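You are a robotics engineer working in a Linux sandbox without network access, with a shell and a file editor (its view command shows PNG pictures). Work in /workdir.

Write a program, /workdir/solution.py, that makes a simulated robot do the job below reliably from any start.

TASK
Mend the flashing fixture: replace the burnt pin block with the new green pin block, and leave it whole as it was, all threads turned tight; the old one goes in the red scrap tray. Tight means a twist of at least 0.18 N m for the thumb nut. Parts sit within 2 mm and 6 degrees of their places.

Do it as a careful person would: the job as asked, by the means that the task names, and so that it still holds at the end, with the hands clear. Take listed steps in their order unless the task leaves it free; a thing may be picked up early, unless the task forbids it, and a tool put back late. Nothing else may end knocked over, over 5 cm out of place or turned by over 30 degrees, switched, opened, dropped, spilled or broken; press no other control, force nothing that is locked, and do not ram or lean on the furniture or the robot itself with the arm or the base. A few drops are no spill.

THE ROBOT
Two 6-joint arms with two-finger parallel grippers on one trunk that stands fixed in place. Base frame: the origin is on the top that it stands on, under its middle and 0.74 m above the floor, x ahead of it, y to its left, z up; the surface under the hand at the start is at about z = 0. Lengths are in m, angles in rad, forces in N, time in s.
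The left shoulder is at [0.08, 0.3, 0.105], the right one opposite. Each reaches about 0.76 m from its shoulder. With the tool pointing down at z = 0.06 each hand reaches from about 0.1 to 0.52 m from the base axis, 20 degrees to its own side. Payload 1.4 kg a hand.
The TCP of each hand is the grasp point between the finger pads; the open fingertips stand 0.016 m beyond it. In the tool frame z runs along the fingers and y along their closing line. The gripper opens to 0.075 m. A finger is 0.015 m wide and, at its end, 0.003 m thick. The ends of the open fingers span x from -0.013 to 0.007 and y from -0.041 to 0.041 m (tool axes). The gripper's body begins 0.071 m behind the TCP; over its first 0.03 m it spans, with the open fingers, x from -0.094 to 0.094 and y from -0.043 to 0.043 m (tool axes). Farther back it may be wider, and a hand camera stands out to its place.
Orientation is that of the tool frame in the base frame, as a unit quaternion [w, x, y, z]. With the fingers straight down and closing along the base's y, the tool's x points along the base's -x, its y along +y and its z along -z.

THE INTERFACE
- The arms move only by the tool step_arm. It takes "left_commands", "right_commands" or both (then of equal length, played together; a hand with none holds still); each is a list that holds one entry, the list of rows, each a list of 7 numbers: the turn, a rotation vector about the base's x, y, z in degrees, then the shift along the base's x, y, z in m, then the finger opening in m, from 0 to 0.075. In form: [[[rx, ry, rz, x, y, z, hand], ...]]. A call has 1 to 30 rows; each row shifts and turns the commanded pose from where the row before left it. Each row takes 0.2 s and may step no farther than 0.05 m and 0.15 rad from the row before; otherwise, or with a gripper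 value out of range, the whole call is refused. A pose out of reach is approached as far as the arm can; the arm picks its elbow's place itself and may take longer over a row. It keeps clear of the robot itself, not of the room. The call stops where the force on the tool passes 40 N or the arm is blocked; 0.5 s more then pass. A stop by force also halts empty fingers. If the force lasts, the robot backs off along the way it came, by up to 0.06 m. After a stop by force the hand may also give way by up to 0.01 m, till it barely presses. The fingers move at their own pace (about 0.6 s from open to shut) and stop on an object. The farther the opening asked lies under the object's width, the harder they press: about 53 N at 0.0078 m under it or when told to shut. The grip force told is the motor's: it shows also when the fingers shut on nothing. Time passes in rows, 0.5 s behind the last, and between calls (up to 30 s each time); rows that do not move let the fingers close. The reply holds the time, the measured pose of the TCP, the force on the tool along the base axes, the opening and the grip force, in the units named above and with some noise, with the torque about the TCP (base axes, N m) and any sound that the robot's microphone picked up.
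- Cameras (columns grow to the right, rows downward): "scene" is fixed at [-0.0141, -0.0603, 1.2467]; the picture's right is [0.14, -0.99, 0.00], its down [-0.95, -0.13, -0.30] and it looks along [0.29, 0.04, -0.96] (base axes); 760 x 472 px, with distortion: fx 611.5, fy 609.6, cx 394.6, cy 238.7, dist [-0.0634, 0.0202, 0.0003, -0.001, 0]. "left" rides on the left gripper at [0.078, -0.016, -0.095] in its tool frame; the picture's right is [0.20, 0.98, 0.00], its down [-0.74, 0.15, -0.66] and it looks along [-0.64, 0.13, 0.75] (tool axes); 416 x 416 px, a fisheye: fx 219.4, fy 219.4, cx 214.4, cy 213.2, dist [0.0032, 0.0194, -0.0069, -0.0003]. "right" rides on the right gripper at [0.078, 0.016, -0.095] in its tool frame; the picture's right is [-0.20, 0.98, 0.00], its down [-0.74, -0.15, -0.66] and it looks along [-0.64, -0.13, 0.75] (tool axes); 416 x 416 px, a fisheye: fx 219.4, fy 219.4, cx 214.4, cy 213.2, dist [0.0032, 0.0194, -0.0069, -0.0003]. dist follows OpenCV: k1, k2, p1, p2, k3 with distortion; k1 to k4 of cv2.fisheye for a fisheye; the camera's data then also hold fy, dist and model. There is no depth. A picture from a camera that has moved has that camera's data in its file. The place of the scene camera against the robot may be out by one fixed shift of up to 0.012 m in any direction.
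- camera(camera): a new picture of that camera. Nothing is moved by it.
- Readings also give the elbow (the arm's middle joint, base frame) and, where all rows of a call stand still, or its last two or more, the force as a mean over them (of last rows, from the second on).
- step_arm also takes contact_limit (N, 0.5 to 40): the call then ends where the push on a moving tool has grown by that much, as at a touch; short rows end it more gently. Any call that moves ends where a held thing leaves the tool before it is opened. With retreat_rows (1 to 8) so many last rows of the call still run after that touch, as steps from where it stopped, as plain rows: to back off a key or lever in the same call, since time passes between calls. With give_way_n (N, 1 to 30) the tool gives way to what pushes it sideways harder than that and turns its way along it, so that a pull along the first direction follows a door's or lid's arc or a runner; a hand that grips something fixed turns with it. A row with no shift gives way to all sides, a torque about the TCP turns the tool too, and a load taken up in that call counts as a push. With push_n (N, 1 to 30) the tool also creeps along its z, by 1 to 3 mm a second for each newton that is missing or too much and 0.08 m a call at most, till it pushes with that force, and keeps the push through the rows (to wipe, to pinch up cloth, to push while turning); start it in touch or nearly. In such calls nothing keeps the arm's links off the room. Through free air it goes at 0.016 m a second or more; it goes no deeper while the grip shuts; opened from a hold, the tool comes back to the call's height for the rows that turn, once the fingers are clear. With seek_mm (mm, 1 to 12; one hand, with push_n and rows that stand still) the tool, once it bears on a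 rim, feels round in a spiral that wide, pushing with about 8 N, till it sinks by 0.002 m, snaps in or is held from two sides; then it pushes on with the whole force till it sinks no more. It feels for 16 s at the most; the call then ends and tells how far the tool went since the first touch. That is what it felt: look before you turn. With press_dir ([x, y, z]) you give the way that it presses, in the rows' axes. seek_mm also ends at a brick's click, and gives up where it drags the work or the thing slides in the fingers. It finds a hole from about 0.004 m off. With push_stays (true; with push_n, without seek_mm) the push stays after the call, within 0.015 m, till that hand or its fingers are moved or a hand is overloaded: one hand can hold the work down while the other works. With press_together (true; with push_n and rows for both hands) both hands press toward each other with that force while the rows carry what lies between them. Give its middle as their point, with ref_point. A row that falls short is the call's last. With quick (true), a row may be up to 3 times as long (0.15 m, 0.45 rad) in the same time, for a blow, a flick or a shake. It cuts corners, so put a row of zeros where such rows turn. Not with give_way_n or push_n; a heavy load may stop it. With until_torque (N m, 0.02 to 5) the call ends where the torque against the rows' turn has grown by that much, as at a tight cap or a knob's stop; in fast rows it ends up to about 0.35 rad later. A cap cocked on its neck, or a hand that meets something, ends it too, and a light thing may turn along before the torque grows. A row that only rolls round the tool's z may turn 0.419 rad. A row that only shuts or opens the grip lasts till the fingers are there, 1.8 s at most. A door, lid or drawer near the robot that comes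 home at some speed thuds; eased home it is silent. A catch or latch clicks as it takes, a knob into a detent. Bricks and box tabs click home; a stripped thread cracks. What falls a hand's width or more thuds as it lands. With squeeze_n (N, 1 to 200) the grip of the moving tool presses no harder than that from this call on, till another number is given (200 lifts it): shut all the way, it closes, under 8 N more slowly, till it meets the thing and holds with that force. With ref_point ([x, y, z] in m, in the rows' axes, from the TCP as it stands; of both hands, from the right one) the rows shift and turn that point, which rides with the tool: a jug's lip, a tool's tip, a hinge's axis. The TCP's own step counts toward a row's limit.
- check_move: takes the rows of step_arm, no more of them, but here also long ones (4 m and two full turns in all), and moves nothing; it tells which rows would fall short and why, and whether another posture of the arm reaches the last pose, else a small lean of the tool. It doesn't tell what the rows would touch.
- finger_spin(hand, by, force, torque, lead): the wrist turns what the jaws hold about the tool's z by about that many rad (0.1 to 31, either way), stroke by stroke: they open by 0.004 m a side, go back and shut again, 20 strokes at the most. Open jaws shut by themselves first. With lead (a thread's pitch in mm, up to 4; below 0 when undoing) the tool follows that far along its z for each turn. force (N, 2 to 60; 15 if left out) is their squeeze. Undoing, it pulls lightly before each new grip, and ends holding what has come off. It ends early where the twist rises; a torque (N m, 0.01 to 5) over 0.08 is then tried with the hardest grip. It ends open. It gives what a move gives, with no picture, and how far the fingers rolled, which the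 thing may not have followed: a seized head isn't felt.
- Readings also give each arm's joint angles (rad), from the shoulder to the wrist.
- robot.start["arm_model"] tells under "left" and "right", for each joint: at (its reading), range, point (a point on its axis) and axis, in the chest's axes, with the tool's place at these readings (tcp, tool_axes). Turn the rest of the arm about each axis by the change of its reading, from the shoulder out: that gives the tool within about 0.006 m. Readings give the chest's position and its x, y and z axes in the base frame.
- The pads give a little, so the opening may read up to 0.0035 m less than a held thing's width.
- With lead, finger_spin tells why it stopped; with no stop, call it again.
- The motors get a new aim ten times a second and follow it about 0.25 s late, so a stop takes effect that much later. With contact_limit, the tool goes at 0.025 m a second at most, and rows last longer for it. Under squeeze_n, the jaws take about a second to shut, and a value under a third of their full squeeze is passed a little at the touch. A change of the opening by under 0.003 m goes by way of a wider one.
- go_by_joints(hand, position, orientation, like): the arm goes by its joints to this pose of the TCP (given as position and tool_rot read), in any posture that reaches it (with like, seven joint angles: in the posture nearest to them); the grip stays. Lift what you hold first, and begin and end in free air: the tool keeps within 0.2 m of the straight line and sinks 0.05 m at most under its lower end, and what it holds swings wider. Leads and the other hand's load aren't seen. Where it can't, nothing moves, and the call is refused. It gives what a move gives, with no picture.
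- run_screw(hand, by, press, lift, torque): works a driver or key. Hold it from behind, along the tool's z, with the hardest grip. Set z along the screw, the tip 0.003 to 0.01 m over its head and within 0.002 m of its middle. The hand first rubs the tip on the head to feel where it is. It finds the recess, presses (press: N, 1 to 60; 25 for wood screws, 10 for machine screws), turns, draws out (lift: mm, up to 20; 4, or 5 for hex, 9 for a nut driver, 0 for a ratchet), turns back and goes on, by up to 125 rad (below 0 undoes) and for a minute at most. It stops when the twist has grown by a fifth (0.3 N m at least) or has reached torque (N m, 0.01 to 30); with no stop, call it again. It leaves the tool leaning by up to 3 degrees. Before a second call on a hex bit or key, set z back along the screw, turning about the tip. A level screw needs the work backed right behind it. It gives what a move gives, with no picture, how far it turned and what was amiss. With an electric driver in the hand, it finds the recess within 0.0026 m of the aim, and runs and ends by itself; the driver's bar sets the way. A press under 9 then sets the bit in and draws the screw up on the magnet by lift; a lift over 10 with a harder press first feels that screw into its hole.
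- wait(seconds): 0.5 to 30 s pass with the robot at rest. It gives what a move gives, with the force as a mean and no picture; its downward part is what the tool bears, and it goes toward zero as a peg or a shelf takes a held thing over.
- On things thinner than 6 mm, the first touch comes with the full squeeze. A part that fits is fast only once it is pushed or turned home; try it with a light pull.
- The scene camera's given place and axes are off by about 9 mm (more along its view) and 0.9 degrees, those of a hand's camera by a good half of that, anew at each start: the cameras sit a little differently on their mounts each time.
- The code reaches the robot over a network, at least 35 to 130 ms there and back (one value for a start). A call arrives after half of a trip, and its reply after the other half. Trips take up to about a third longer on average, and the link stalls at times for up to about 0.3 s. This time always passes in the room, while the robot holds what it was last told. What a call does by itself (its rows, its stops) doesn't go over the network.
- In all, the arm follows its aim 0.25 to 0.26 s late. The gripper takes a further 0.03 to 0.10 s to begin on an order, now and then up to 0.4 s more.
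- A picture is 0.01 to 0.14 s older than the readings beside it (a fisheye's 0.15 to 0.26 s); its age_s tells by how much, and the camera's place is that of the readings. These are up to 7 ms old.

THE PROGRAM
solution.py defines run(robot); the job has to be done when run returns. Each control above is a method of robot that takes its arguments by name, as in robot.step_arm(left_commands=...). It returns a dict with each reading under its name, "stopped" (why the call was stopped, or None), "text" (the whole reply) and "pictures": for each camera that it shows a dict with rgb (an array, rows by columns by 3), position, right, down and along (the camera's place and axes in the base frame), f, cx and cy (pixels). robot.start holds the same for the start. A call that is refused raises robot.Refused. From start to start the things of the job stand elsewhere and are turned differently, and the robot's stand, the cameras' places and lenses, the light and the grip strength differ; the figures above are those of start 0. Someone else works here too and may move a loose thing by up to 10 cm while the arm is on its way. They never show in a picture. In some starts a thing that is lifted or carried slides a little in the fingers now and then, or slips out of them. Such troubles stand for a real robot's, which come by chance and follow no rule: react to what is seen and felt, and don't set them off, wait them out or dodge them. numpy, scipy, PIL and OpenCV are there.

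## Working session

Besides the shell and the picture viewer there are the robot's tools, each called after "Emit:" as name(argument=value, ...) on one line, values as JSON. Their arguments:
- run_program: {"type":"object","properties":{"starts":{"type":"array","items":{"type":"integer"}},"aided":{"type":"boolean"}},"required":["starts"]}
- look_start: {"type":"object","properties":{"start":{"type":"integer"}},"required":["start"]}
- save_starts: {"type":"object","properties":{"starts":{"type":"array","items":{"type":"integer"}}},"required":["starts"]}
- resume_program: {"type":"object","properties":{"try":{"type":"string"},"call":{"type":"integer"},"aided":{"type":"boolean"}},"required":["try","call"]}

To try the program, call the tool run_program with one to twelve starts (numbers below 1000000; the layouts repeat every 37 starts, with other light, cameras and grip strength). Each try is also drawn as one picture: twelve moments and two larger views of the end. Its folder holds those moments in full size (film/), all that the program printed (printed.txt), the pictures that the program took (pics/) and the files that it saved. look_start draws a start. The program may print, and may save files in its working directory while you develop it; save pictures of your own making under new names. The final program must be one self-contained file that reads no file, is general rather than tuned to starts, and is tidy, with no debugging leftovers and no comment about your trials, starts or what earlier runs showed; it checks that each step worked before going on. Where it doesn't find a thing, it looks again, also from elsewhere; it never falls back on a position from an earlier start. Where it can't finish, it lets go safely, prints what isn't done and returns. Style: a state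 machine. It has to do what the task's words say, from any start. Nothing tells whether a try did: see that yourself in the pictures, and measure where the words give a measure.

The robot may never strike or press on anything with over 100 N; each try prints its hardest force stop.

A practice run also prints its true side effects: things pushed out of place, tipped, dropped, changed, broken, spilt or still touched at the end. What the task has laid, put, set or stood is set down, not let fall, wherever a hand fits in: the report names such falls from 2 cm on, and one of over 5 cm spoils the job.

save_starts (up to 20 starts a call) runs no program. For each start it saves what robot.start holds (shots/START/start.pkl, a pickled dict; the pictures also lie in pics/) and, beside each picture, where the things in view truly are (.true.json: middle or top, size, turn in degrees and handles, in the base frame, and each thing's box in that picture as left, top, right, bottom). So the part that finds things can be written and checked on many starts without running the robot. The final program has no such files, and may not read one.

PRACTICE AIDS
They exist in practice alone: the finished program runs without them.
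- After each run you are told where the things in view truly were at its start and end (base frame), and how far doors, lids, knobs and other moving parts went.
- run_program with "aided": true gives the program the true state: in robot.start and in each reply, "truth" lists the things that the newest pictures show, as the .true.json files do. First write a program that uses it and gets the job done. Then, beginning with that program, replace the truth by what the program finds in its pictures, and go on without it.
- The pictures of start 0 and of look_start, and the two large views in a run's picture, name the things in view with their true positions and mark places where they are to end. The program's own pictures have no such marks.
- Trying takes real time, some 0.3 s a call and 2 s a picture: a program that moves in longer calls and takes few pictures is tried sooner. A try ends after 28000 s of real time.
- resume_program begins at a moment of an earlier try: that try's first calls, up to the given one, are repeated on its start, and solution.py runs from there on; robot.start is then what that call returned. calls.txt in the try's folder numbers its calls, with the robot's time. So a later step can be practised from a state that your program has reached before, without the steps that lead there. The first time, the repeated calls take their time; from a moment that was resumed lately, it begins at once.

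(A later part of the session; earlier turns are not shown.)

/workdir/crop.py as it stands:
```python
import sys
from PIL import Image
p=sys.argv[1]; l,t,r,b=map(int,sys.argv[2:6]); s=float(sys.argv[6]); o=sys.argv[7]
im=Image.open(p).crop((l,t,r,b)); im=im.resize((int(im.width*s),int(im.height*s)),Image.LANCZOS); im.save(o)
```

View /workdir/v/a.png

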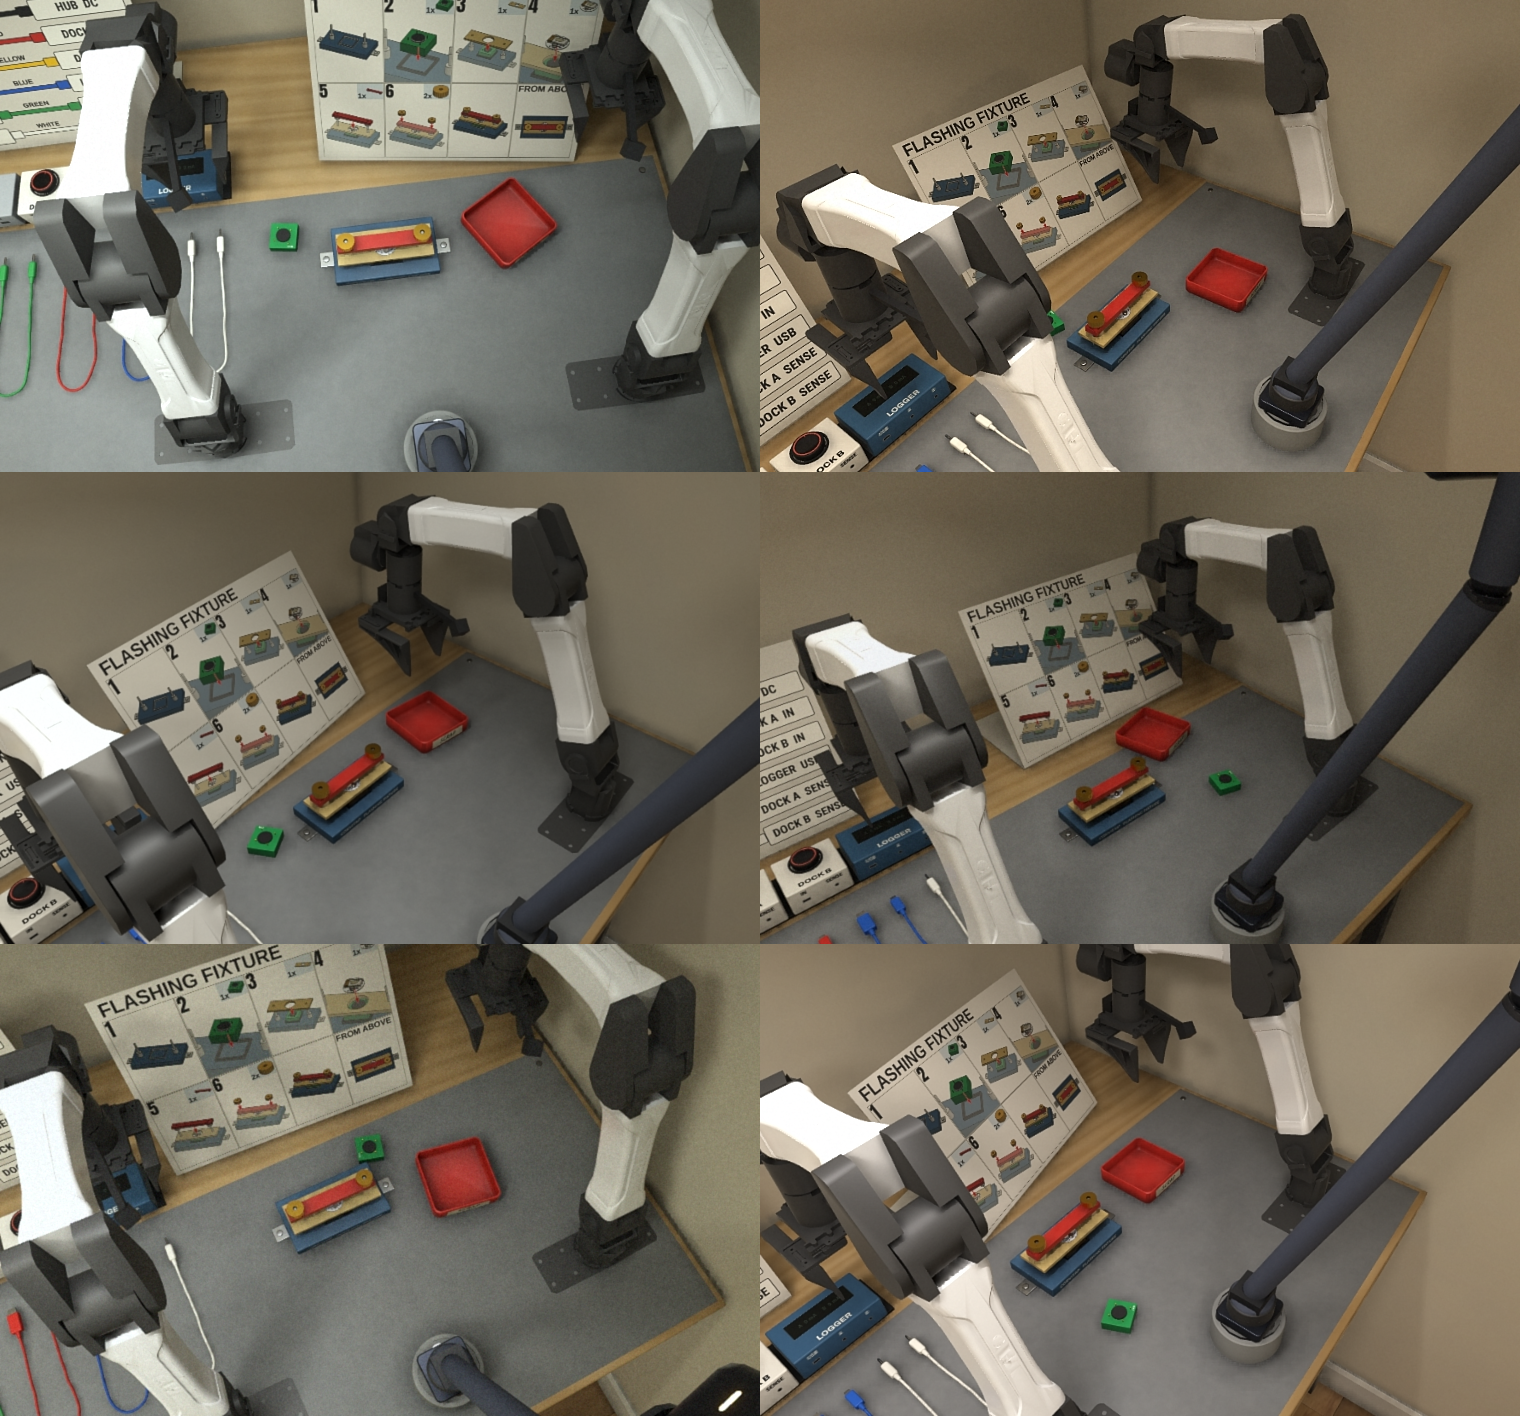

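```bash
cd /workdir; python3 - <<'E'
import pickle,json,glob,numpy as np
np.set_printoptions(precision=3,suppress=True,linewidth=200)
for i in range(27):
    s=pickle.load(open(f'/workdir/shots/{i}/start.pkl','rb'))
    p=s['pictures']
    print(i,p['scene']['position'],p['scene']['f'],p['scene']['rgb'].shape,p['scene']['model'],'|',p['left']['f'],p['left']['cx'],p['left']['cy'],p['left']['rgb'].shape,p['left'].get('model'),p['left']['position'],p['left']['along'],p['right']['f'],s['left_position'],s['right_position'],s['chest position'],s['arm_model']['left']['point'][0])
for i in range(27):
    d={}
    for c in ['scene','left','right']:
        t=json.load(open(f'/workdir/shots/{i}/pics/000_{c}.true.json'))
        for x in t['things']:
            if 'centre' in x: d[x['name']]=(x['centre'],x.get('yaw'),x.get('size'))
    print(i,[(k,d[k][:2]) for k in ['nest plate','green pin block','red scrap tray','white lead'] if k in d])
    if i==2: print(d)
E
```

```text
0 [-0.014 -0.06   1.247] 611.5 (472, 760, 3) radial | 219.4 214.4 213.2 (416, 416, 3) fisheye [0.321 0.28  0.222] [ 0.646  0.132 -0.751] 219.4 [0.3995, 0.296, 0.1267] [0.4001, -0.2967, 0.1306] [-0.0001, 0.0001, 0.105] [0.06, 0.3, -0.0409]
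1 [-0.002  0.059  0.907] 611.5 (472, 760, 3) radial | 219.4 214.4 213.2 (416, 416, 3) fisheye [0.322 0.281 0.226] [ 0.648  0.135 -0.75 ] 219.4 [0.3999, 0.2966, 0.1304] [0.3999, -0.2971, 0.1306] [0.0001, -0.0001, 0.1048] [0.06, 0.3, -0.0409]
2 [-0.137  0.517  0.715] 611.5 (472, 760, 3) radial | 219.4 214.4 213.2 (416, 416, 3) fisheye [0.321 0.28  0.224] [ 0.649  0.133 -0.749] 219.4 [0.4001, 0.2964, 0.1282] [0.3974, -0.2964, 0.1318] [0.0002, -0.0002, 0.1049] [0.06, 0.3, -0.0409]
3 [-0.277  0.512  1.073] 611.5 (472, 760, 3) radial | 219.4 214.4 213.2 (416, 416, 3) fisheye [0.321 0.28  0.221] [ 0.647  0.131 -0.751] 219.4 [0.399, 0.2962, 0.1253] [0.3998, -0.2962, 0.1308] [0.0001, 0.0001, 0.105] [0.06, 0.3, -0.0409]
4 [-0.155  0.388  0.731] 611.5 (472, 760, 3) radial | 219.4 214.4 213.2 (416, 416, 3) fisheye [0.322 0.28  0.226] [ 0.647  0.133 -0.751] 219.4 [0.3995, 0.2966, 0.131] [0.3996, -0.2968, 0.1306] [-0.0002, 0.0001, 0.105] [0.06, 0.3, -0.0409]
5 [0.007 0.444 0.771] 611.5 (472, 760, 3) radial | 219.4 214.4 213.2 (416, 416, 3) fisheye [0.322 0.28  0.225] [ 0.648  0.134 -0.749] 219.4 [0.3997, 0.2963, 0.1302] [0.3996, -0.2966, 0.1307] [0.0, 0.0001, 0.1049] [0.06, 0.3, -0.0409]
6 [-0.094  0.015  0.934] 525.3 (472, 760, 3) radial | 219.4 214.4 213.2 (416, 416, 3) fisheye [0.322 0.28  0.23 ] [ 0.648  0.132 -0.751] 219.4 [0.3998, 0.2964, 0.1348] [0.3996, -0.2968, 0.1309] [-0.0, 0.0001, 0.1049] [0.06, 0.3, -0.0409]
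7 [-0.28   0.436  0.721] 611.5 (472, 760, 3) radial | 219.4 214.4 213.2 (416, 416, 3) fisheye [0.321 0.28  0.225] [ 0.648  0.131 -0.751] 219.4 [0.3996, 0.2965, 0.1301] [0.3999, -0.2968, 0.1308] [-0.0001, 0.0001, 0.1051] [0.06, 0.3, -0.0409]
8 [-0.31   0.39   0.635] 611.5 (472, 760, 3) radial | 219.4 214.4 213.2 (416, 416, 3) fisheye [0.32  0.281 0.209] [ 0.648  0.131 -0.75 ] 219.4 [0.3994, 0.2967, 0.1131] [0.3995, -0.2967, 0.1306] [0.0, 0.0001, 0.1049] [0.06, 0.3, -0.0409]
9 [-0.107  0.436  0.736] 611.5 (472, 760, 3) radial | 219.4 214.4 213.2 (416, 416, 3) fisheye [0.321 0.281 0.232] [ 0.647  0.133 -0.751] 219.4 [0.399, 0.2965, 0.1363] [0.3976, -0.297, 0.1298] [-0.0, 0.0001, 0.1051] [0.06, 0.3, -0.0409]
10 [0.009 0.45  0.769] 611.5 (472, 760, 3) radial | 219.4 214.4 213.2 (416, 416, 3) fisheye [0.322 0.281 0.205] [ 0.649  0.133 -0.749] 219.4 [0.3999, 0.2969, 0.1094] [0.3997, -0.2972, 0.1305] [0.0, -0.0001, 0.105] [0.06, 0.3, -0.0409]
11 [0.091 0.215 0.905] 611.5 (472, 760, 3) radial | 219.4 214.4 213.2 (416, 416, 3) fisheye [0.321 0.28  0.22 ] [ 0.648  0.134 -0.75 ] 219.4 [0.3993, 0.2967, 0.1246] [0.3998, -0.2966, 0.1304] [-0.0001, -0.0, 0.1049] [0.06, 0.3, -0.0409]
12 [ 0.034 -0.348  0.812] 563.9 (472, 760, 3) radial | 219.4 214.4 213.2 (416, 416, 3) fisheye [0.321 0.281 0.225] [ 0.648  0.132 -0.75 ] 219.4 [0.4, 0.2962, 0.13] [0.3997, -0.2971, 0.1307] [0.0, 0.0001, 0.1049] [0.06, 0.3, -0.0409]
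13 [-0.   -0.06  0.91] 555.0 (472, 760, 3) radial | 219.4 214.4 213.2 (416, 416, 3) fisheye [0.321 0.281 0.219] [ 0.649  0.131 -0.749] 219.4 [0.4, 0.2966, 0.1235] [0.3993, -0.2968, 0.1305] [0.0001, 0.0001, 0.1048] [0.06, 0.3, -0.0409]
14 [-0.033  0.12   0.908] 611.5 (472, 760, 3) radial | 219.4 214.4 213.2 (416, 416, 3) fisheye [0.321 0.281 0.229] [ 0.648  0.13  -0.751] 219.4 [0.3994, 0.2963, 0.1333] [0.3979, -0.2979, 0.1318] [-0.0001, 0.0002, 0.105] [0.06, 0.3, -0.0409]
15 [0.003 0.236 1.227] 611.5 (472, 760, 3) radial | 219.4 214.4 213.2 (416, 416, 3) fisheye [0.322 0.28  0.214] [ 0.648  0.13  -0.751] 219.4 [0.3994, 0.296, 0.119] [0.3998, -0.2974, 0.1307] [0.0001, -0.0, 0.105] [0.06, 0.3, -0.0409]
16 [-0.078 -0.003  1.279] 611.5 (472, 760, 3) radial | 219.4 214.4 213.2 (416, 416, 3) fisheye [0.321 0.28  0.23 ] [ 0.648  0.131 -0.75 ] 219.4 [0.3996, 0.2966, 0.1347] [0.3998, -0.2969, 0.1308] [-0.0, 0.0, 0.105] [0.06, 0.3, -0.0409]
17 [-0.088  0.378  0.852] 555.7 (472, 760, 3) radial | 219.4 214.4 213.2 (416, 416, 3) fisheye [0.321 0.281 0.215] [ 0.647  0.131 -0.751] 219.4 [0.3996, 0.2964, 0.1203] [0.3996, -0.2968, 0.1308] [-0.0, -0.0, 0.1049] [0.06, 0.3, -0.0409]
18 [ 0.145 -0.147  0.941] 585.0 (472, 760, 3) radial | 219.4 214.4 213.2 (416, 416, 3) fisheye [0.32  0.28  0.226] [ 0.649  0.132 -0.749] 219.4 [0.3994, 0.2965, 0.1301] [0.3999, -0.2967, 0.1309] [0.0, 0.0001, 0.1051] [0.06, 0.3, -0.0409]
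19 [-0.183  0.454  0.758] 611.5 (472, 760, 3) radial | 219.4 214.4 213.2 (416, 416, 3) fisheye [0.321 0.28  0.225] [ 0.647  0.134 -0.75 ] 219.4 [0.3996, 0.2961, 0.1295] [0.3997, -0.2969, 0.1306] [-0.0, -0.0002, 0.1049] [0.06, 0.3, -0.0409]
20 [0.151 0.037 0.953] 583.3 (472, 760, 3) radial | 219.4 214.4 213.2 (416, 416, 3) fisheye [0.32  0.28  0.217] [ 0.649  0.133 -0.749] 219.4 [0.3991, 0.2967, 0.1219] [0.3995, -0.2969, 0.1308] [-0.0, -0.0002, 0.105] [0.06, 0.3, -0.0409]
21 [0.017 0.388 0.833] 611.5 (472, 760, 3) radial | 219.4 214.4 213.2 (416, 416, 3) fisheye [0.321 0.28  0.226] [ 0.647  0.132 -0.751] 219.4 [0.3995, 0.2962, 0.1302] [0.3997, -0.2966, 0.1308] [-0.0002, 0.0001, 0.105] [0.06, 0.3, -0.0409]
22 [-0.035  0.359  0.826] 611.5 (472, 760, 3) radial | 219.4 214.4 213.2 (416, 416, 3) fisheye [0.323 0.281 0.216] [ 0.648  0.13  -0.75 ] 219.4 [0.3995, 0.2967, 0.1235] [0.3997, -0.2969, 0.1306] [0.0001, -0.0001, 0.1049] [0.06, 0.3, -0.0409]
23 [-0.065  0.381  0.78 ] 611.5 (472, 760, 3) radial | 219.4 214.4 213.2 (416, 416, 3) fisheye [0.321 0.28  0.226] [ 0.648  0.131 -0.75 ] 219.4 [0.3997, 0.2962, 0.1304] [0.3993, -0.297, 0.1308] [-0.0002, 0.0, 0.105] [0.06, 0.3, -0.0409]
24 [-0.038  0.359  0.856] 611.5 (472, 760, 3) radial | 219.4 214.4 213.2 (416, 416, 3) fisheye [0.321 0.281 0.216] [ 0.648  0.133 -0.75 ] 219.4 [0.3997, 0.2966, 0.1205] [0.4002, -0.2968, 0.1306] [-0.0001, -0.0001, 0.1051] [0.06, 0.3, -0.0409]
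25 [-0.031  0.409  0.752] 611.5 (472, 760, 3) radial | 219.4 214.4 213.2 (416, 416, 3) fisheye [0.321 0.281 0.211] [ 0.648  0.13  -0.75 ] 219.4 [0.3995, 0.2961, 0.1161] [0.3997, -0.2971, 0.1305] [-0.0001, -0.0001, 0.1049] [0.06, 0.3, -0.0409]
26 [0.172 0.172 0.92 ] 535.3 (472, 760, 3) radial | 219.4 214.4 213.2 (416, 416, 3) fisheye [0.32  0.28  0.222] [ 0.647  0.132 -0.751] 219.4 [0.3994, 0.2965, 0.1271] [0.4002, -0.2971, 0.1307] [0.0001, 0.0002, 0.1049] [0.06, 0.3, -0.0409]
0 [('nest plate', ([0.35, -0.01, 0.037], -90.0)), ('green pin block', ([0.375, 0.138, 0.009], 143.0)), ('red scrap tray', ([0.369, -0.185, 0.014], -98.0)), ('white lead', ([0.279, 0.268, 0.002], None))]
1 [('nest plate', ([0.3, 0.04, 0.037], -90.0)), ('green pin block', ([0.343, 0.194, 0.009], -99.0)), ('red scrap tray', ([0.32, -0.156, 0.014], -59.0)), ('white lead', ([0.229, 0.318, 0.002], None))]
2 [('nest plate', ([0.3, -0.01, 0.037], -90.0)), ('green pin block', ([0.399, 0.057, 0.009], -17.0)), ('white lead', ([0.229, 0.268, 0.002], None))]
{'green pin block': ([0.399, 0.057, 0.009], -17.0, [0.042, 0.042, 0.019]), 'nest plate': ([0.3, -0.01, 0.037], -90.0, [0.144, 0.05, 0.006]), 'reference board': ([0.3, -0.01, 0.041], -90.0, [0.035, 0.035, 0.008]), 'red bridge': ([0.3, -0.01, 0.05], -90.0, [0.14, 0.022, 0.019]), 'thumb nut': ([0.3, -0.066, 0.066], -90.0, [0.026, 0.026, 0.014]), 'burnt pin block': ([0.3, -0.01, 0.027], -90.0, [0.042, 0.042, 0.019]), 'white plug': ([0.351, 0.245, 0.005], -90.0, [0.011, 0.01, 0.041]), 'blue plug': ([0.347, 0.391, 0.005], -90.0, [0.017, 0.01, 0.039]), 'docked watch head': ([0.469, 0.42, 0.051], -20.0, [0.039, 0.039, 0.01]), 'red plug': ([0.348, 0.445, 0.005], -90.0, [0.013, 0.009, 0.032]), 'white lead': ([0.229, 0.268, 0.002], None, None), 'blue lead': ([0.229, 0.368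, 0.002], None, None)}
3 [('nest plate', ([0.3, 0.04, 0.037], -90.0)), ('green pin block', ([0.246, 0.205, 0.009], -117.0)), ('red scrap tray', ([0.29, -0.193, 0.014], -74.0)), ('white lead', ([0.229, 0.318, 0.002], None))]
4 [('nest plate', ([0.35, -0.06, 0.037], -90.0)), ('green pin block', ([0.38, 0.086, 0.009], 32.0)), ('red scrap tray', ([0.372, -0.277, 0.014], -99.0))]
5 [('nest plate', ([0.3, 0.04, 0.037], -90.0)), ('green pin block', ([0.327, 0.204, 0.009], 120.0)), ('red scrap tray', ([0.39, -0.157, 0.014], -98.0)), ('white lead', ([0.229, 0.318, 0.002], None))]
6 [('nest plate', ([0.35, 0.04, 0.037], -90.0)), ('green pin block', ([0.185, 0.172, 0.009], 36.0)), ('red scrap tray', ([0.284, -0.136, 0.014], -117.0)), ('white lead', ([0.279, 0.318, 0.002], None))]
7 [('nest plate', ([0.3, -0.01, 0.037], -90.0)), ('green pin block', ([0.215, -0.194, 0.009], -18.0)), ('red scrap tray', ([0.398, -0.191, 0.014], -74.0)), ('white lead', ([0.229, 0.268, 0.002], None))]
8 [('nest plate', ([0.3, 0.04, 0.037], -90.0)), ('green pin block', ([0.369, 0.213, 0.009], -72.0)), ('red scrap tray', ([0.245, -0.163, 0.014], -106.0)), ('white lead', ([0.229, 0.318, 0.002], None))]
9 [('nest plate', ([0.35, 0.04, 0.037], -90.0)), ('green pin block', ([0.285, 0.195, 0.009], -172.0)), ('red scrap tray', ([0.269, -0.155, 0.014], -57.0)), ('white lead', ([0.279, 0.318, 0.002], None))]
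10 [('nest plate', ([0.3, 0.04, 0.037], -90.0)), ('green pin block', ([0.4, 0.025, 0.009], 149.0)), ('red scrap tray', ([0.272, -0.142, 0.014], -122.0)), ('white lead', ([0.229, 0.318, 0.002], None))]
11 [('nest plate', ([0.35, 0.04, 0.037], -90.0)), ('green pin block', ([0.451, 0.178, 0.009], -25.0)), ('red scrap tray', ([0.371, -0.193, 0.014], -53.0)), ('white lead', ([0.279, 0.318, 0.002], None))]
12 [('nest plate', ([0.35, -0.01, 0.037], -90.0)), ('green pin block', ([0.448, 0.176, 0.009], -19.0)), ('red scrap tray', ([0.335, -0.196, 0.014], -83.0)), ('white lead', ([0.279, 0.268, 0.002], None))]
13 [('nest plate', ([0.35, 0.04, 0.037], -90.0)), ('green pin block', ([0.249, 0.211, 0.009], -135.0)), ('red scrap tray', ([0.298, -0.176, 0.014], -59.0)), ('white lead', ([0.279, 0.318, 0.002], None))]
14 [('nest plate', ([0.3, 0.04, 0.037], -90.0)), ('green pin block', ([0.367, -0.055, 0.009], 164.0)), ('red scrap tray', ([0.258, -0.158, 0.014], -100.0)), ('white lead', ([0.229, 0.318, 0.002], None))]
15 [('nest plate', ([0.35, -0.01, 0.037], -90.0)), ('green pin block', ([0.334, 0.152, 0.009], -129.0)), ('red scrap tray', ([0.374, -0.182, 0.014], -89.0)), ('white lead', ([0.279, 0.268, 0.002], None))]
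16 [('nest plate', ([0.3, -0.06, 0.037], -90.0)), ('green pin block', ([0.308, 0.113, 0.009], 103.0)), ('red scrap tray', ([0.29, -0.233, 0.014], -91.0))]
17 [('nest plate', ([0.3, 0.04, 0.037], -90.0)), ('green pin block', ([0.173, 0.227, 0.009], 19.0)), ('red scrap tray', ([0.321, -0.166, 0.014], -120.0)), ('white lead', ([0.229, 0.318, 0.002], None))]
18 [('nest plate', ([0.35, -0.01, 0.037], -90.0)), ('green pin block', ([0.372, 0.149, 0.009], 109.0)), ('red scrap tray', ([0.41, -0.192, 0.014], -74.0)), ('white lead', ([0.279, 0.268, 0.002], None))]
19 [('nest plate', ([0.3, 0.04, 0.037], -90.0)), ('green pin block', ([0.154, 0.09, 0.009], -65.0)), ('red scrap tray', ([0.312, -0.167, 0.014], -90.0)), ('white lead', ([0.229, 0.318, 0.002], None))]
20 [('nest plate', ([0.35, 0.04, 0.037], -90.0)), ('green pin block', ([0.358, 0.212, 0.009], -161.0)), ('red scrap tray', ([0.436, -0.168, 0.014], -118.0)), ('white lead', ([0.279, 0.318, 0.002], None))]
21 [('nest plate', ([0.3, -0.01, 0.037], -90.0)), ('green pin block', ([0.42, -0.108, 0.009], 40.0)), ('red scrap tray', ([0.345, -0.241, 0.014], -90.0)), ('white lead', ([0.229, 0.268, 0.002], None))]
22 [('nest plate', ([0.3, 0.04, 0.037], -90.0)), ('green pin block', ([0.361, 0.174, 0.009], 103.0)), ('red scrap tray', ([0.288, -0.173, 0.014], -86.0)), ('white lead', ([0.229, 0.318, 0.002], None))]
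23 [('nest plate', ([0.3, 0.04, 0.037], -90.0)), ('green pin block', ([0.385, 0.045, 0.009], 153.0)), ('red scrap tray', ([0.287, -0.167, 0.014], -121.0)), ('white lead', ([0.229, 0.318, 0.002], None))]
24 [('nest plate', ([0.35, -0.06, 0.037], -90.0)), ('green pin block', ([0.26, -0.153, 0.009], 73.0)), ('red scrap tray', ([0.375, -0.287, 0.014], -81.0))]
25 [('nest plate', ([0.3, 0.04, 0.037], -90.0)), ('green pin block', ([0.349, 0.192, 0.009], -41.0)), ('red scrap tray', ([0.302, -0.142, 0.014], -74.0)), ('white lead', ([0.229, 0.318, 0.002], None))]
26 [('nest plate', ([0.35, 0.04, 0.037], -90.0)), ('green pin block', ([0.389, 0.223, 0.009], -6.0)), ('red scrap tray', ([0.352, -0.157, 0.014], -124.0)), ('white lead', ([0.279, 0.318, 0.002], None))]
```

```bash
cd /workdir; cat > solution.py <<'E'
import numpy as np, pickle, os, sys, time
from scipy.spatial.transform import Rotation as Rot
def Rq(q): return Rot.from_quat([q[1],q[2],q[3],q[0]]).as_matrix()
R0=np.diag([-1.,1,-1])
def Rz(d): return Rot.from_euler('z',d,degrees=True).as_matrix()
def run(robot):
    print(os.getcwd(), os.listdir('.'), sys.version, os.path.exists('/workdir/crop.py'))
    print([a for a in dir(robot) if not a.startswith('_')])
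    log=[]
    st={'r':robot.start}
    cmd={h:[np.array(robot.start[h+'_position']),Rq(robot.start[h+'_tool_rot'])] for h in('left','right')}
    def move(h,p,R,g,hold=0):
        p0,Ra=cmd[h]
        rv=Rot.from_matrix(R@Ra.T).as_rotvec(); d=np.array(p)-p0
        n=int(max(1,np.ceil(np.linalg.norm(d)/0.03),np.ceil(np.linalg.norm(rv)/0.12)))
        rows=[[*np.degrees(rv/n),*(d/n),g] for _ in range(n)]+[[0,0,0,0,0,0,g]]*hold
        r=robot.step_arm(**{h+'_commands':[[list(map(float,x)) for x in rows]]})
        cmd[h]=[np.array(p),R]
        print('move',h,p,'->',r[h+'_position'],np.degrees(Rot.from_matrix(Rq(r[h+'_tool_rot'])@R.T).as_rotvec()).round(2),r[h+'_wrist_force'],r['stopped'],list(r['pictures']))
        log.append(('move',h,p,R,r))
        return r
    def pic(h):
        r=robot.camera(camera=h); log.append(('pic',h,r)); return r
    F=np.array([0.35,-0.01,0])
    r=move('right',F+[0,-0.06,0.16],Rz(90)@R0,0.075,2); print(r['text'])
    r=pic('right'); print(r['text'], r.keys())
    move('right',F+[0,0,0.12],Rz(90)@R0,0.075,2); pic('right')
    move('right',F+[0,0.0,0.10],Rz(90)@R0,0.04,2); pic('right')
    move('right',F+[0,-0.056,0.10],Rz(90)@R0,0.04,2); pic('right')
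    move('right',F+[0,-0.056,0.10],Rz(90)@R0,0.0,4); pic('right')
    move('right',F+[0,0,0.12],Rz(0)@R0,0.075,2); pic('right')
    move('right',F+[0.03,0,0.10],Rz(0)@R0,0.075,2); pic('right');pic('scene')
    move('right',[0.375,-0.2,0.13],Rz(0)@R0,0.075,2); pic('right')
    move('left',[0.375,0.138,0.13],Rz(0)@R0,0.075,2); pic('left')
    move('left',[0.40,0.138,0.06],Rz(0)@R0,0.075,2); pic('left')
    move('left',[0.375,0.138,0.04],Rz(-37)@R0,0.075,2); pic('left')
    pickle.dump(log,open('log.pkl','wb'))
E
```

```text
(no output)
```

Emit:
run_program(starts=[0], aided=true)

```text
start 0: the program ran to its end; ended at 23 s after 23 calls; force stops 0; side effects: none; picture: runs/003_start0/film.png
truly, at the start (base frame, m): green pin block middle [0.375, 0.138, 0.009], turned 143.0 degrees; nest plate middle [0.35, -0.01, 0.037], turned -90.0 degrees; reference board middle [0.35, -0.01, 0.041], turned -90.0 degrees; red bridge middle [0.35, -0.01, 0.05], turned -90.0 degrees; thumb nut middle [0.35, 0.046, 0.066], turned -90.0 degrees; thumb nut middle [0.35, -0.066, 0.066], turned -90.0 degrees; red scrap tray top [0.369, -0.185, 0.004], turned -98.0 degrees; white plug middle [0.401, 0.291, 0.005], turned -90.0 degrees; blue plug middle [0.398, 0.345, 0.005], turned -90.0 degrees; white plug middle [0.401, 0.245, 0.005], turned -90.0 degrees; blue plug middle [0.397, 0.391, 0.005], turned -90.0 degrees; red scrap tray middle [0.369, -0.185, 0.014], turned -98.0 degrees; white lead middle [0.279, 0.268, 0.002]; blue lead middle [0.279, 0.368, 0.002]; red plug middle [0.398, 0.445, 0.005], turned -90.0 degrees; red plug middle [0.397, 0.491, 0.005], turned -90.0 degrees
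truly, at the end (base frame, m): green pin block middle [0.375, 0.138, 0.009], turned 143.0 degrees; nest plate middle [0.35, -0.01, 0.037], turned -90.0 degrees; reference board middle [0.35, -0.01, 0.041], turned -90.0 degrees; red bridge middle [0.35, -0.01, 0.05], turned -90.0 degrees; thumb nut middle [0.35, 0.046, 0.066], turned -90.0 degrees; thumb nut middle [0.35, -0.066, 0.066], turned -88.0 degrees; red scrap tray top [0.369, -0.185, 0.004], turned -98.0 degrees; white plug middle [0.401, 0.245, 0.005], turned -90.0 degrees; red scrap tray middle [0.369, -0.185, 0.014], turned -98.0 degrees; white plug middle [0.401, 0.291, 0.005], turned -90.0 degrees; white lead middle [0.279, 0.268, 0.002]; blue plug middle [0.398, 0.345, 0.005], turned -90.0 degrees; blue lead middle [0.279, 0.368, 0.002]; blue plug middle [0.397, 0.391, 0.005], turned -90.0 degrees; fixture leaflet middle [0.615, -0.011, 0.133], turned -84.0 degrees; red plug middle [0.398, 0.445, 0.005], turned -90.0 degrees
/workdir/runs/003_start0 ['.link', 'solution.py', 'printed.txt', 'pics'] 3.13.15 (main, Aug  5 2026, 12:25:43) [GCC 15.3.0] True
['Refused', 'start']
move right [ 0.35 -0.07  0.16] -> [0.3622, -0.1055, 0.1534] [  2.36  -1.55 -16.92] [-1.3, -1.8, -1.2] None []
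time_s: 3.0
left_position: [0.3995, 0.2959, 0.1268]
left_tool_rot: [0.003, -0.004, 1.0, -0.005]
left_wrist_force: [0.2, 0.8, 0.5]
left_ft_torque: [-0.01, -0.01, 0.04]
left_opening: 0.0749
left_gripper_force: 0.1
left_joint angles: [0.005, 0.431, 0.0, 1.29, 1.414, 1.56, 0.014]
left_elbow: [0.1911, 0.299, 0.3451]
right_position: [0.3622, -0.1055, 0.1534]
right_tool_rot: [0.024, -0.595, 0.803, 0.005]
right_wrist_force: [-1.3, -1.8, -1.2]
right_ft_torque: [0.09, -0.09, 0.01]
right_opening: 0.0749
right_gripper_force: 0.1
right_joint angles: [0.641, 0.456, 0.0, 1.143, 1.496, 1.562, -0.635]
right_elbow: [0.169, -0.219, 0.3419]
right hand out of reach, approached as far as the arm can: row 12 (row 12: joint 4 at its end (1 is at the shoulder); short by 0.009 m and 0.052 rad)
right joints allow a turn about the tool's z of: [0.175, -1.396]
chest position: [-0.0001, 0.0001, 0.105]
chest axes: [[1.0, 0.0, 0.0], [0.0, 1.0, 0.0], [0.0, 0.0, 1.0]]
taken dict_keys(['stopped', 'text', 'taken', 'truth', 'pictures'])
move right [ 0.35 -0.01  0.12] -> [0.3556, -0.0519, 0.1139] [  0.41   0.08 -15.53] [-1.4, -1.9, -1.4] None []
move right [ 0.35 -0.01  0.1 ] -> [0.3566, -0.0511, 0.0914] [  0.32  -0.   -15.6 ] [1.8, 2.7, 0.5] None []
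move right [ 0.35  -0.066  0.1  ] -> [0.3565, -0.1079, 0.0915] [  0.33   0.16 -16.58] [1.8, 2.0, -1.0] None []
move right [ 0.35  -0.066  0.1  ] -> [0.3566, -0.1078, 0.0913] [  0.33   0.16 -16.51] [0.0, -0.3, -0.9] None []
move right [ 0.35 -0.01  0.12] -> [0.3581, -0.0498, 0.1118] [  0.    -0.23 -15.51] [-1.5, -0.5, -1.4] None []
move right [ 0.38 -0.01  0.1 ] -> [0.3884, -0.0494, 0.0937] [  0.11  -0.46 -16.55] [-0.6, -0.9, -0.8] None []
move right [0.375, -0.2, 0.13] -> [0.3834, -0.2395, 0.122] [ -0.46  -0.12 -16.68] [1.3, 0.5, 0.6] None []
move left [0.375, 0.138, 0.13] -> [0.3753, 0.1371, 0.1304] [-0.57 -0.23 -0.46] [-2.3, 2.0, -0.7] None []
move left [0.4, 0.138, 0.06] -> [0.3971, 0.1372, 0.0623] [-0.34  0.23  0.46] [-1.6, 0.5, 1.1] None []
move left [0.375, 0.138, 0.04] -> [0.3726, 0.1381, 0.0387] [-0.18  0.54  0.53] [1.5, -0.8, 0.0] None []
```

```bash
cd /workdir; ls runs/003_start0 runs/003_start0/pics runs/003_start0/film; cat runs/003_start0/calls.txt; cat > mont.py <<'E'
import sys
from PIL import Image, ImageDraw
o=sys.argv[1]; nc=int(sys.argv[2]); s=float(sys.argv[3]); fs=sys.argv[4:]
ims=[Image.open(f).convert('RGB') for f in fs]
ims=[i.resize((int(i.width*s),int(i.height*s)),Image.LANCZOS) for i in ims]
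w=max(i.width for i in ims);h=max(i.height for i in ims)
W=Image.new('RGB',(w*nc,h*((len(ims)+nc-1)//nc)))
for k,(i,f) in enumerate(zip(ims,fs)):
    ImageDraw.Draw(i).text((2,2),f.split('/')[-1],fill=(255,255,0))
    W.paste(i,((k%nc)*w,(k//nc)*h))
W.save(o)
E
python3 mont.py v/a.png 4 1 $(ls runs/003_start0/pics/*{right,left}.png)
```

```text
runs/003_start0:
calls.txt
film
film.png
log.pkl
pics
printed.txt
solution.py

runs/003_start0/film:
00_0s.png
01_0s.png
02_6s.png
03_6s.png
04_13s.png
05_13s.png
06_14s.png
07_14s.png
08_21s.png
09_21s.png
10_23s.png
11_23s.png

runs/003_start0/pics:
000_left.json
000_left.png
000_right.json
000_right.png
000_scene.json
000_scene.png
002_right.json
002_right.png
004_right.json
004_right.png
007_right.json
007_right.png
009_right.json
009_right.png
011_right.json
011_right.png
014_right.json
014_right.png
016_right.json
016_right.png
017_scene.json
017_scene.png
019_right.json
019_right.png
021_left.json
021_left.png
024_left.json
024_left.png
026_left.json
026_left.png
1 3.0 s step_arm
2 3.0 s camera
3 4.6 s step_arm
4 4.7 s camera
5 5.8 s step_arm
6 5.9 s camera
7 7.2 s step_arm
8 7.3 s camera
9 9.1 s step_arm
10 9.1 s camera
11 12.9 s step_arm
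12 12.9 s camera
13 14.3 s step_arm
14 14.3 s camera
15 14.4 s camera
16 16.8 s step_arm
17 16.9 s camera
18 19.0 s step_arm
19 19.1 s camera
20 20.6 s step_arm
21 20.8 s camera
22 23.1 s step_arm
23 23.1 s camera
```

View /workdir/v/a.png

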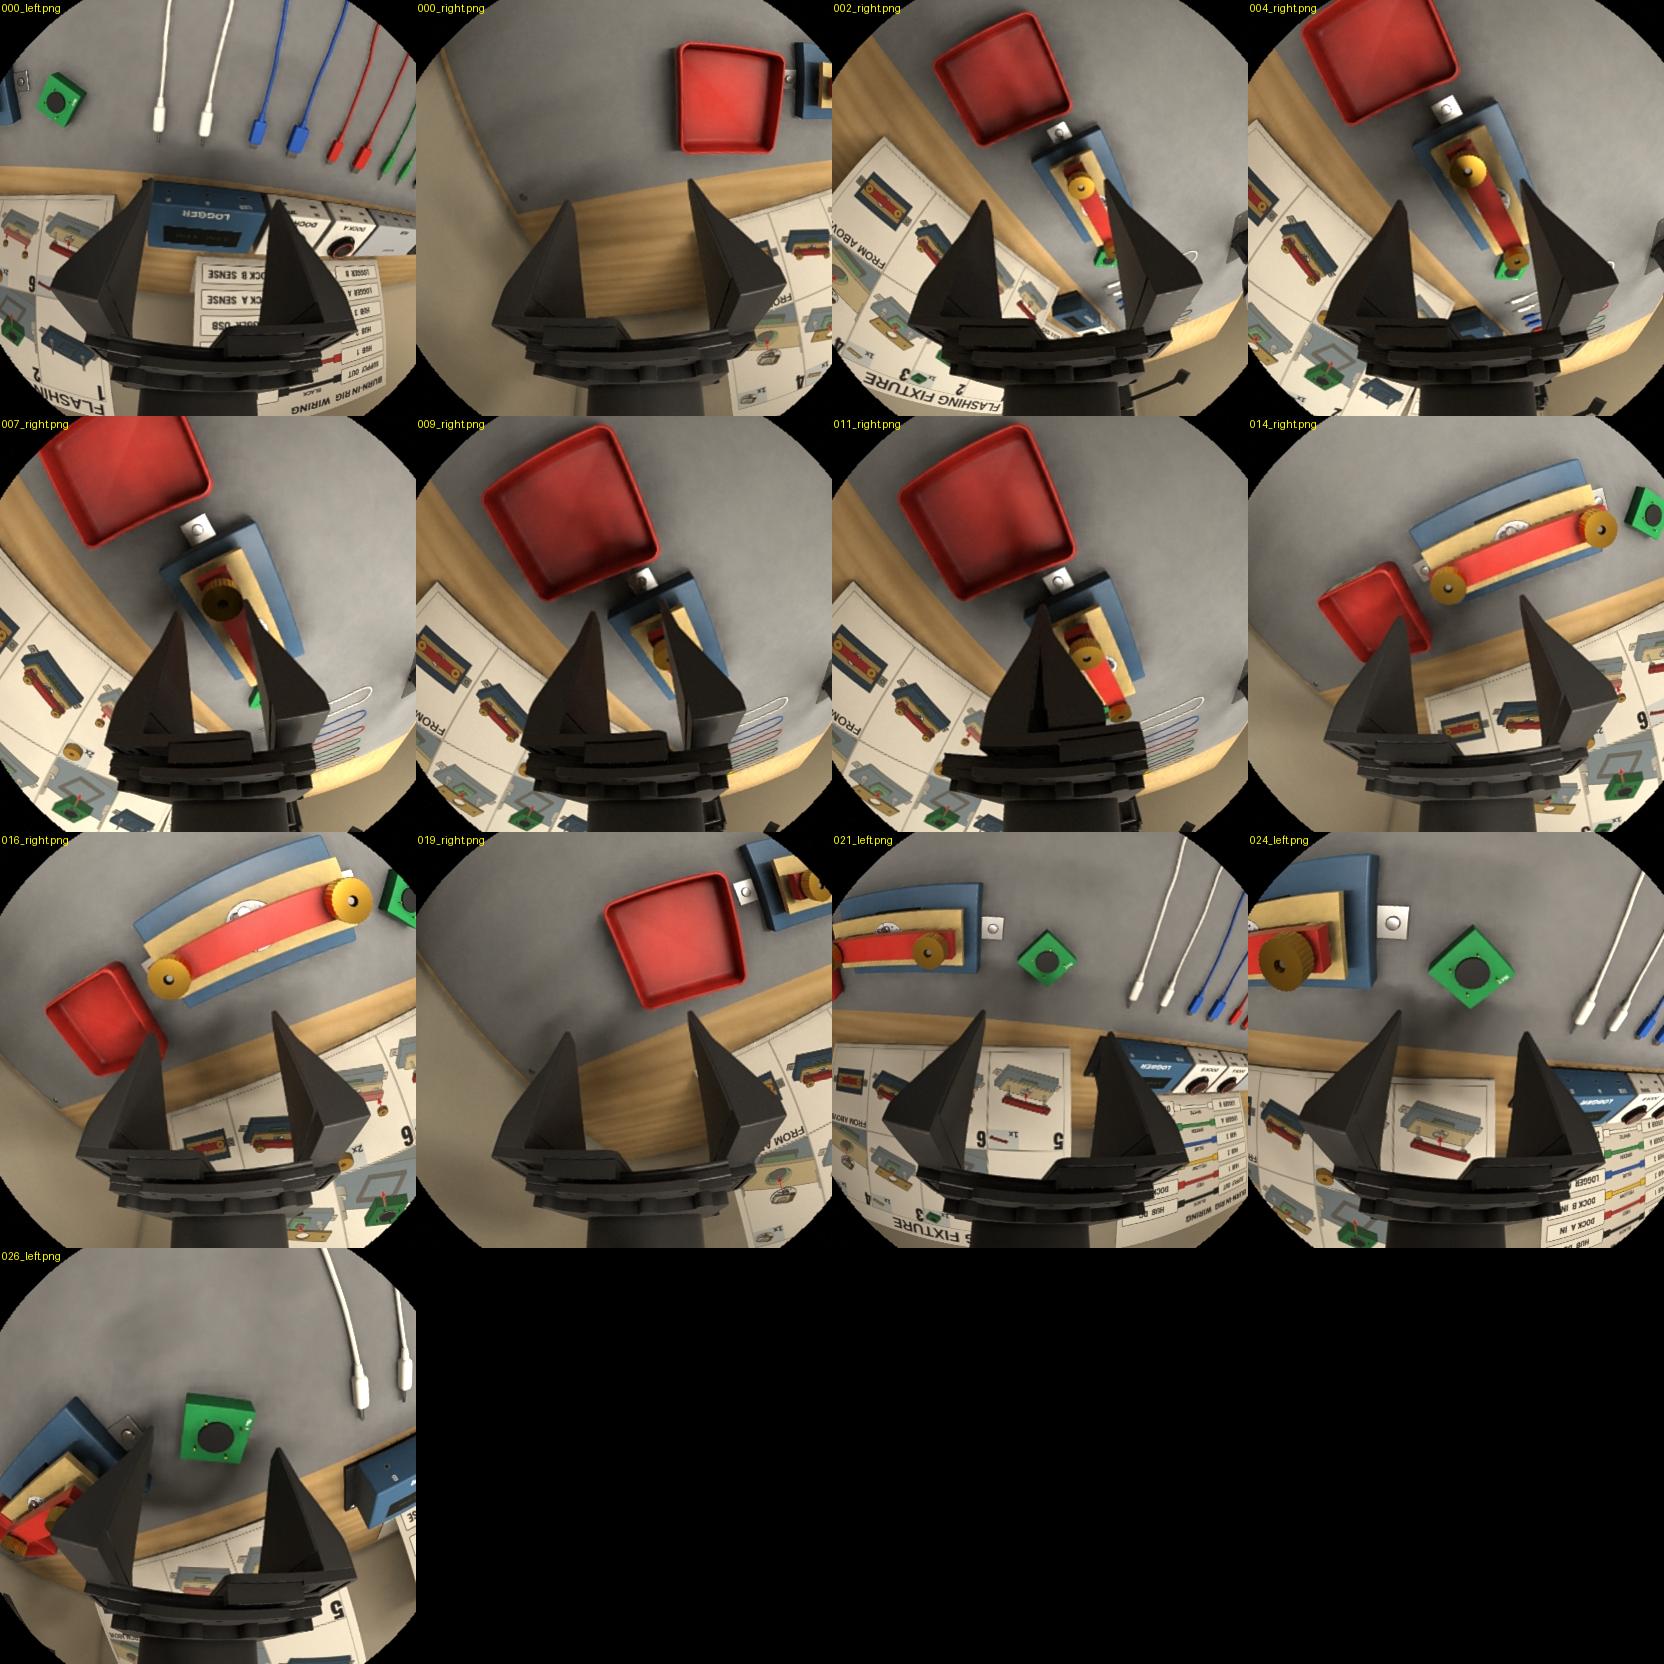

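View /workdir/runs/003_start0/film.png

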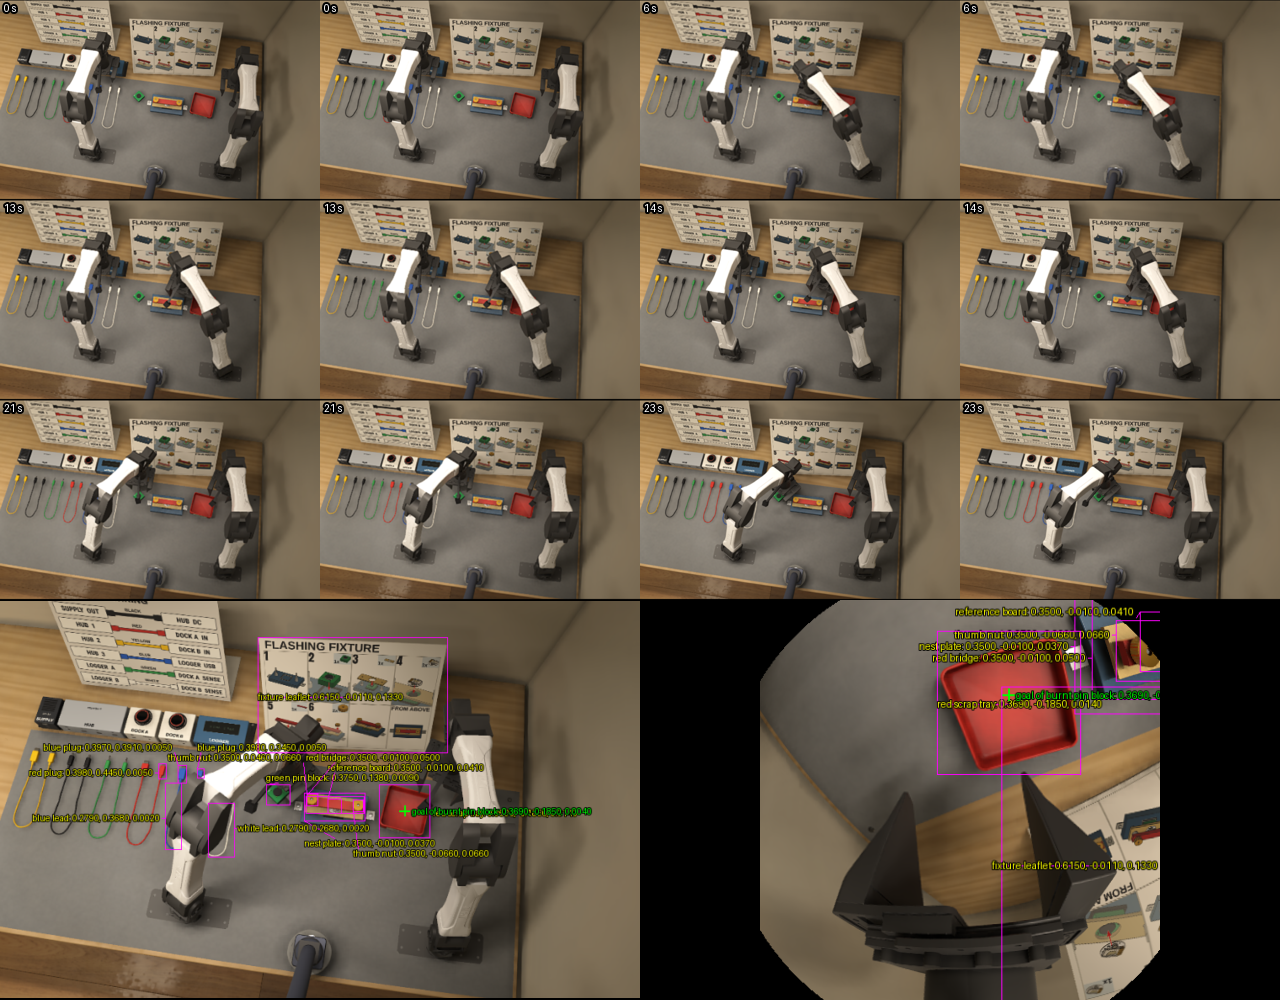

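```bash
cd /workdir; P=runs/003_start0/pics; python3 crop.py $P/016_right.png 110 0 416 190 5 v/a.png; python3 crop.py $P/026_left.png 100 110 310 260 6 v/b.png;  python3 crop.py $P/007_right.png 140 80 320 280 6 v/c.png; python3 crop.py $P/024_left.png 0 0 300 220 5 v/d.png
```

```text
(no output)
```

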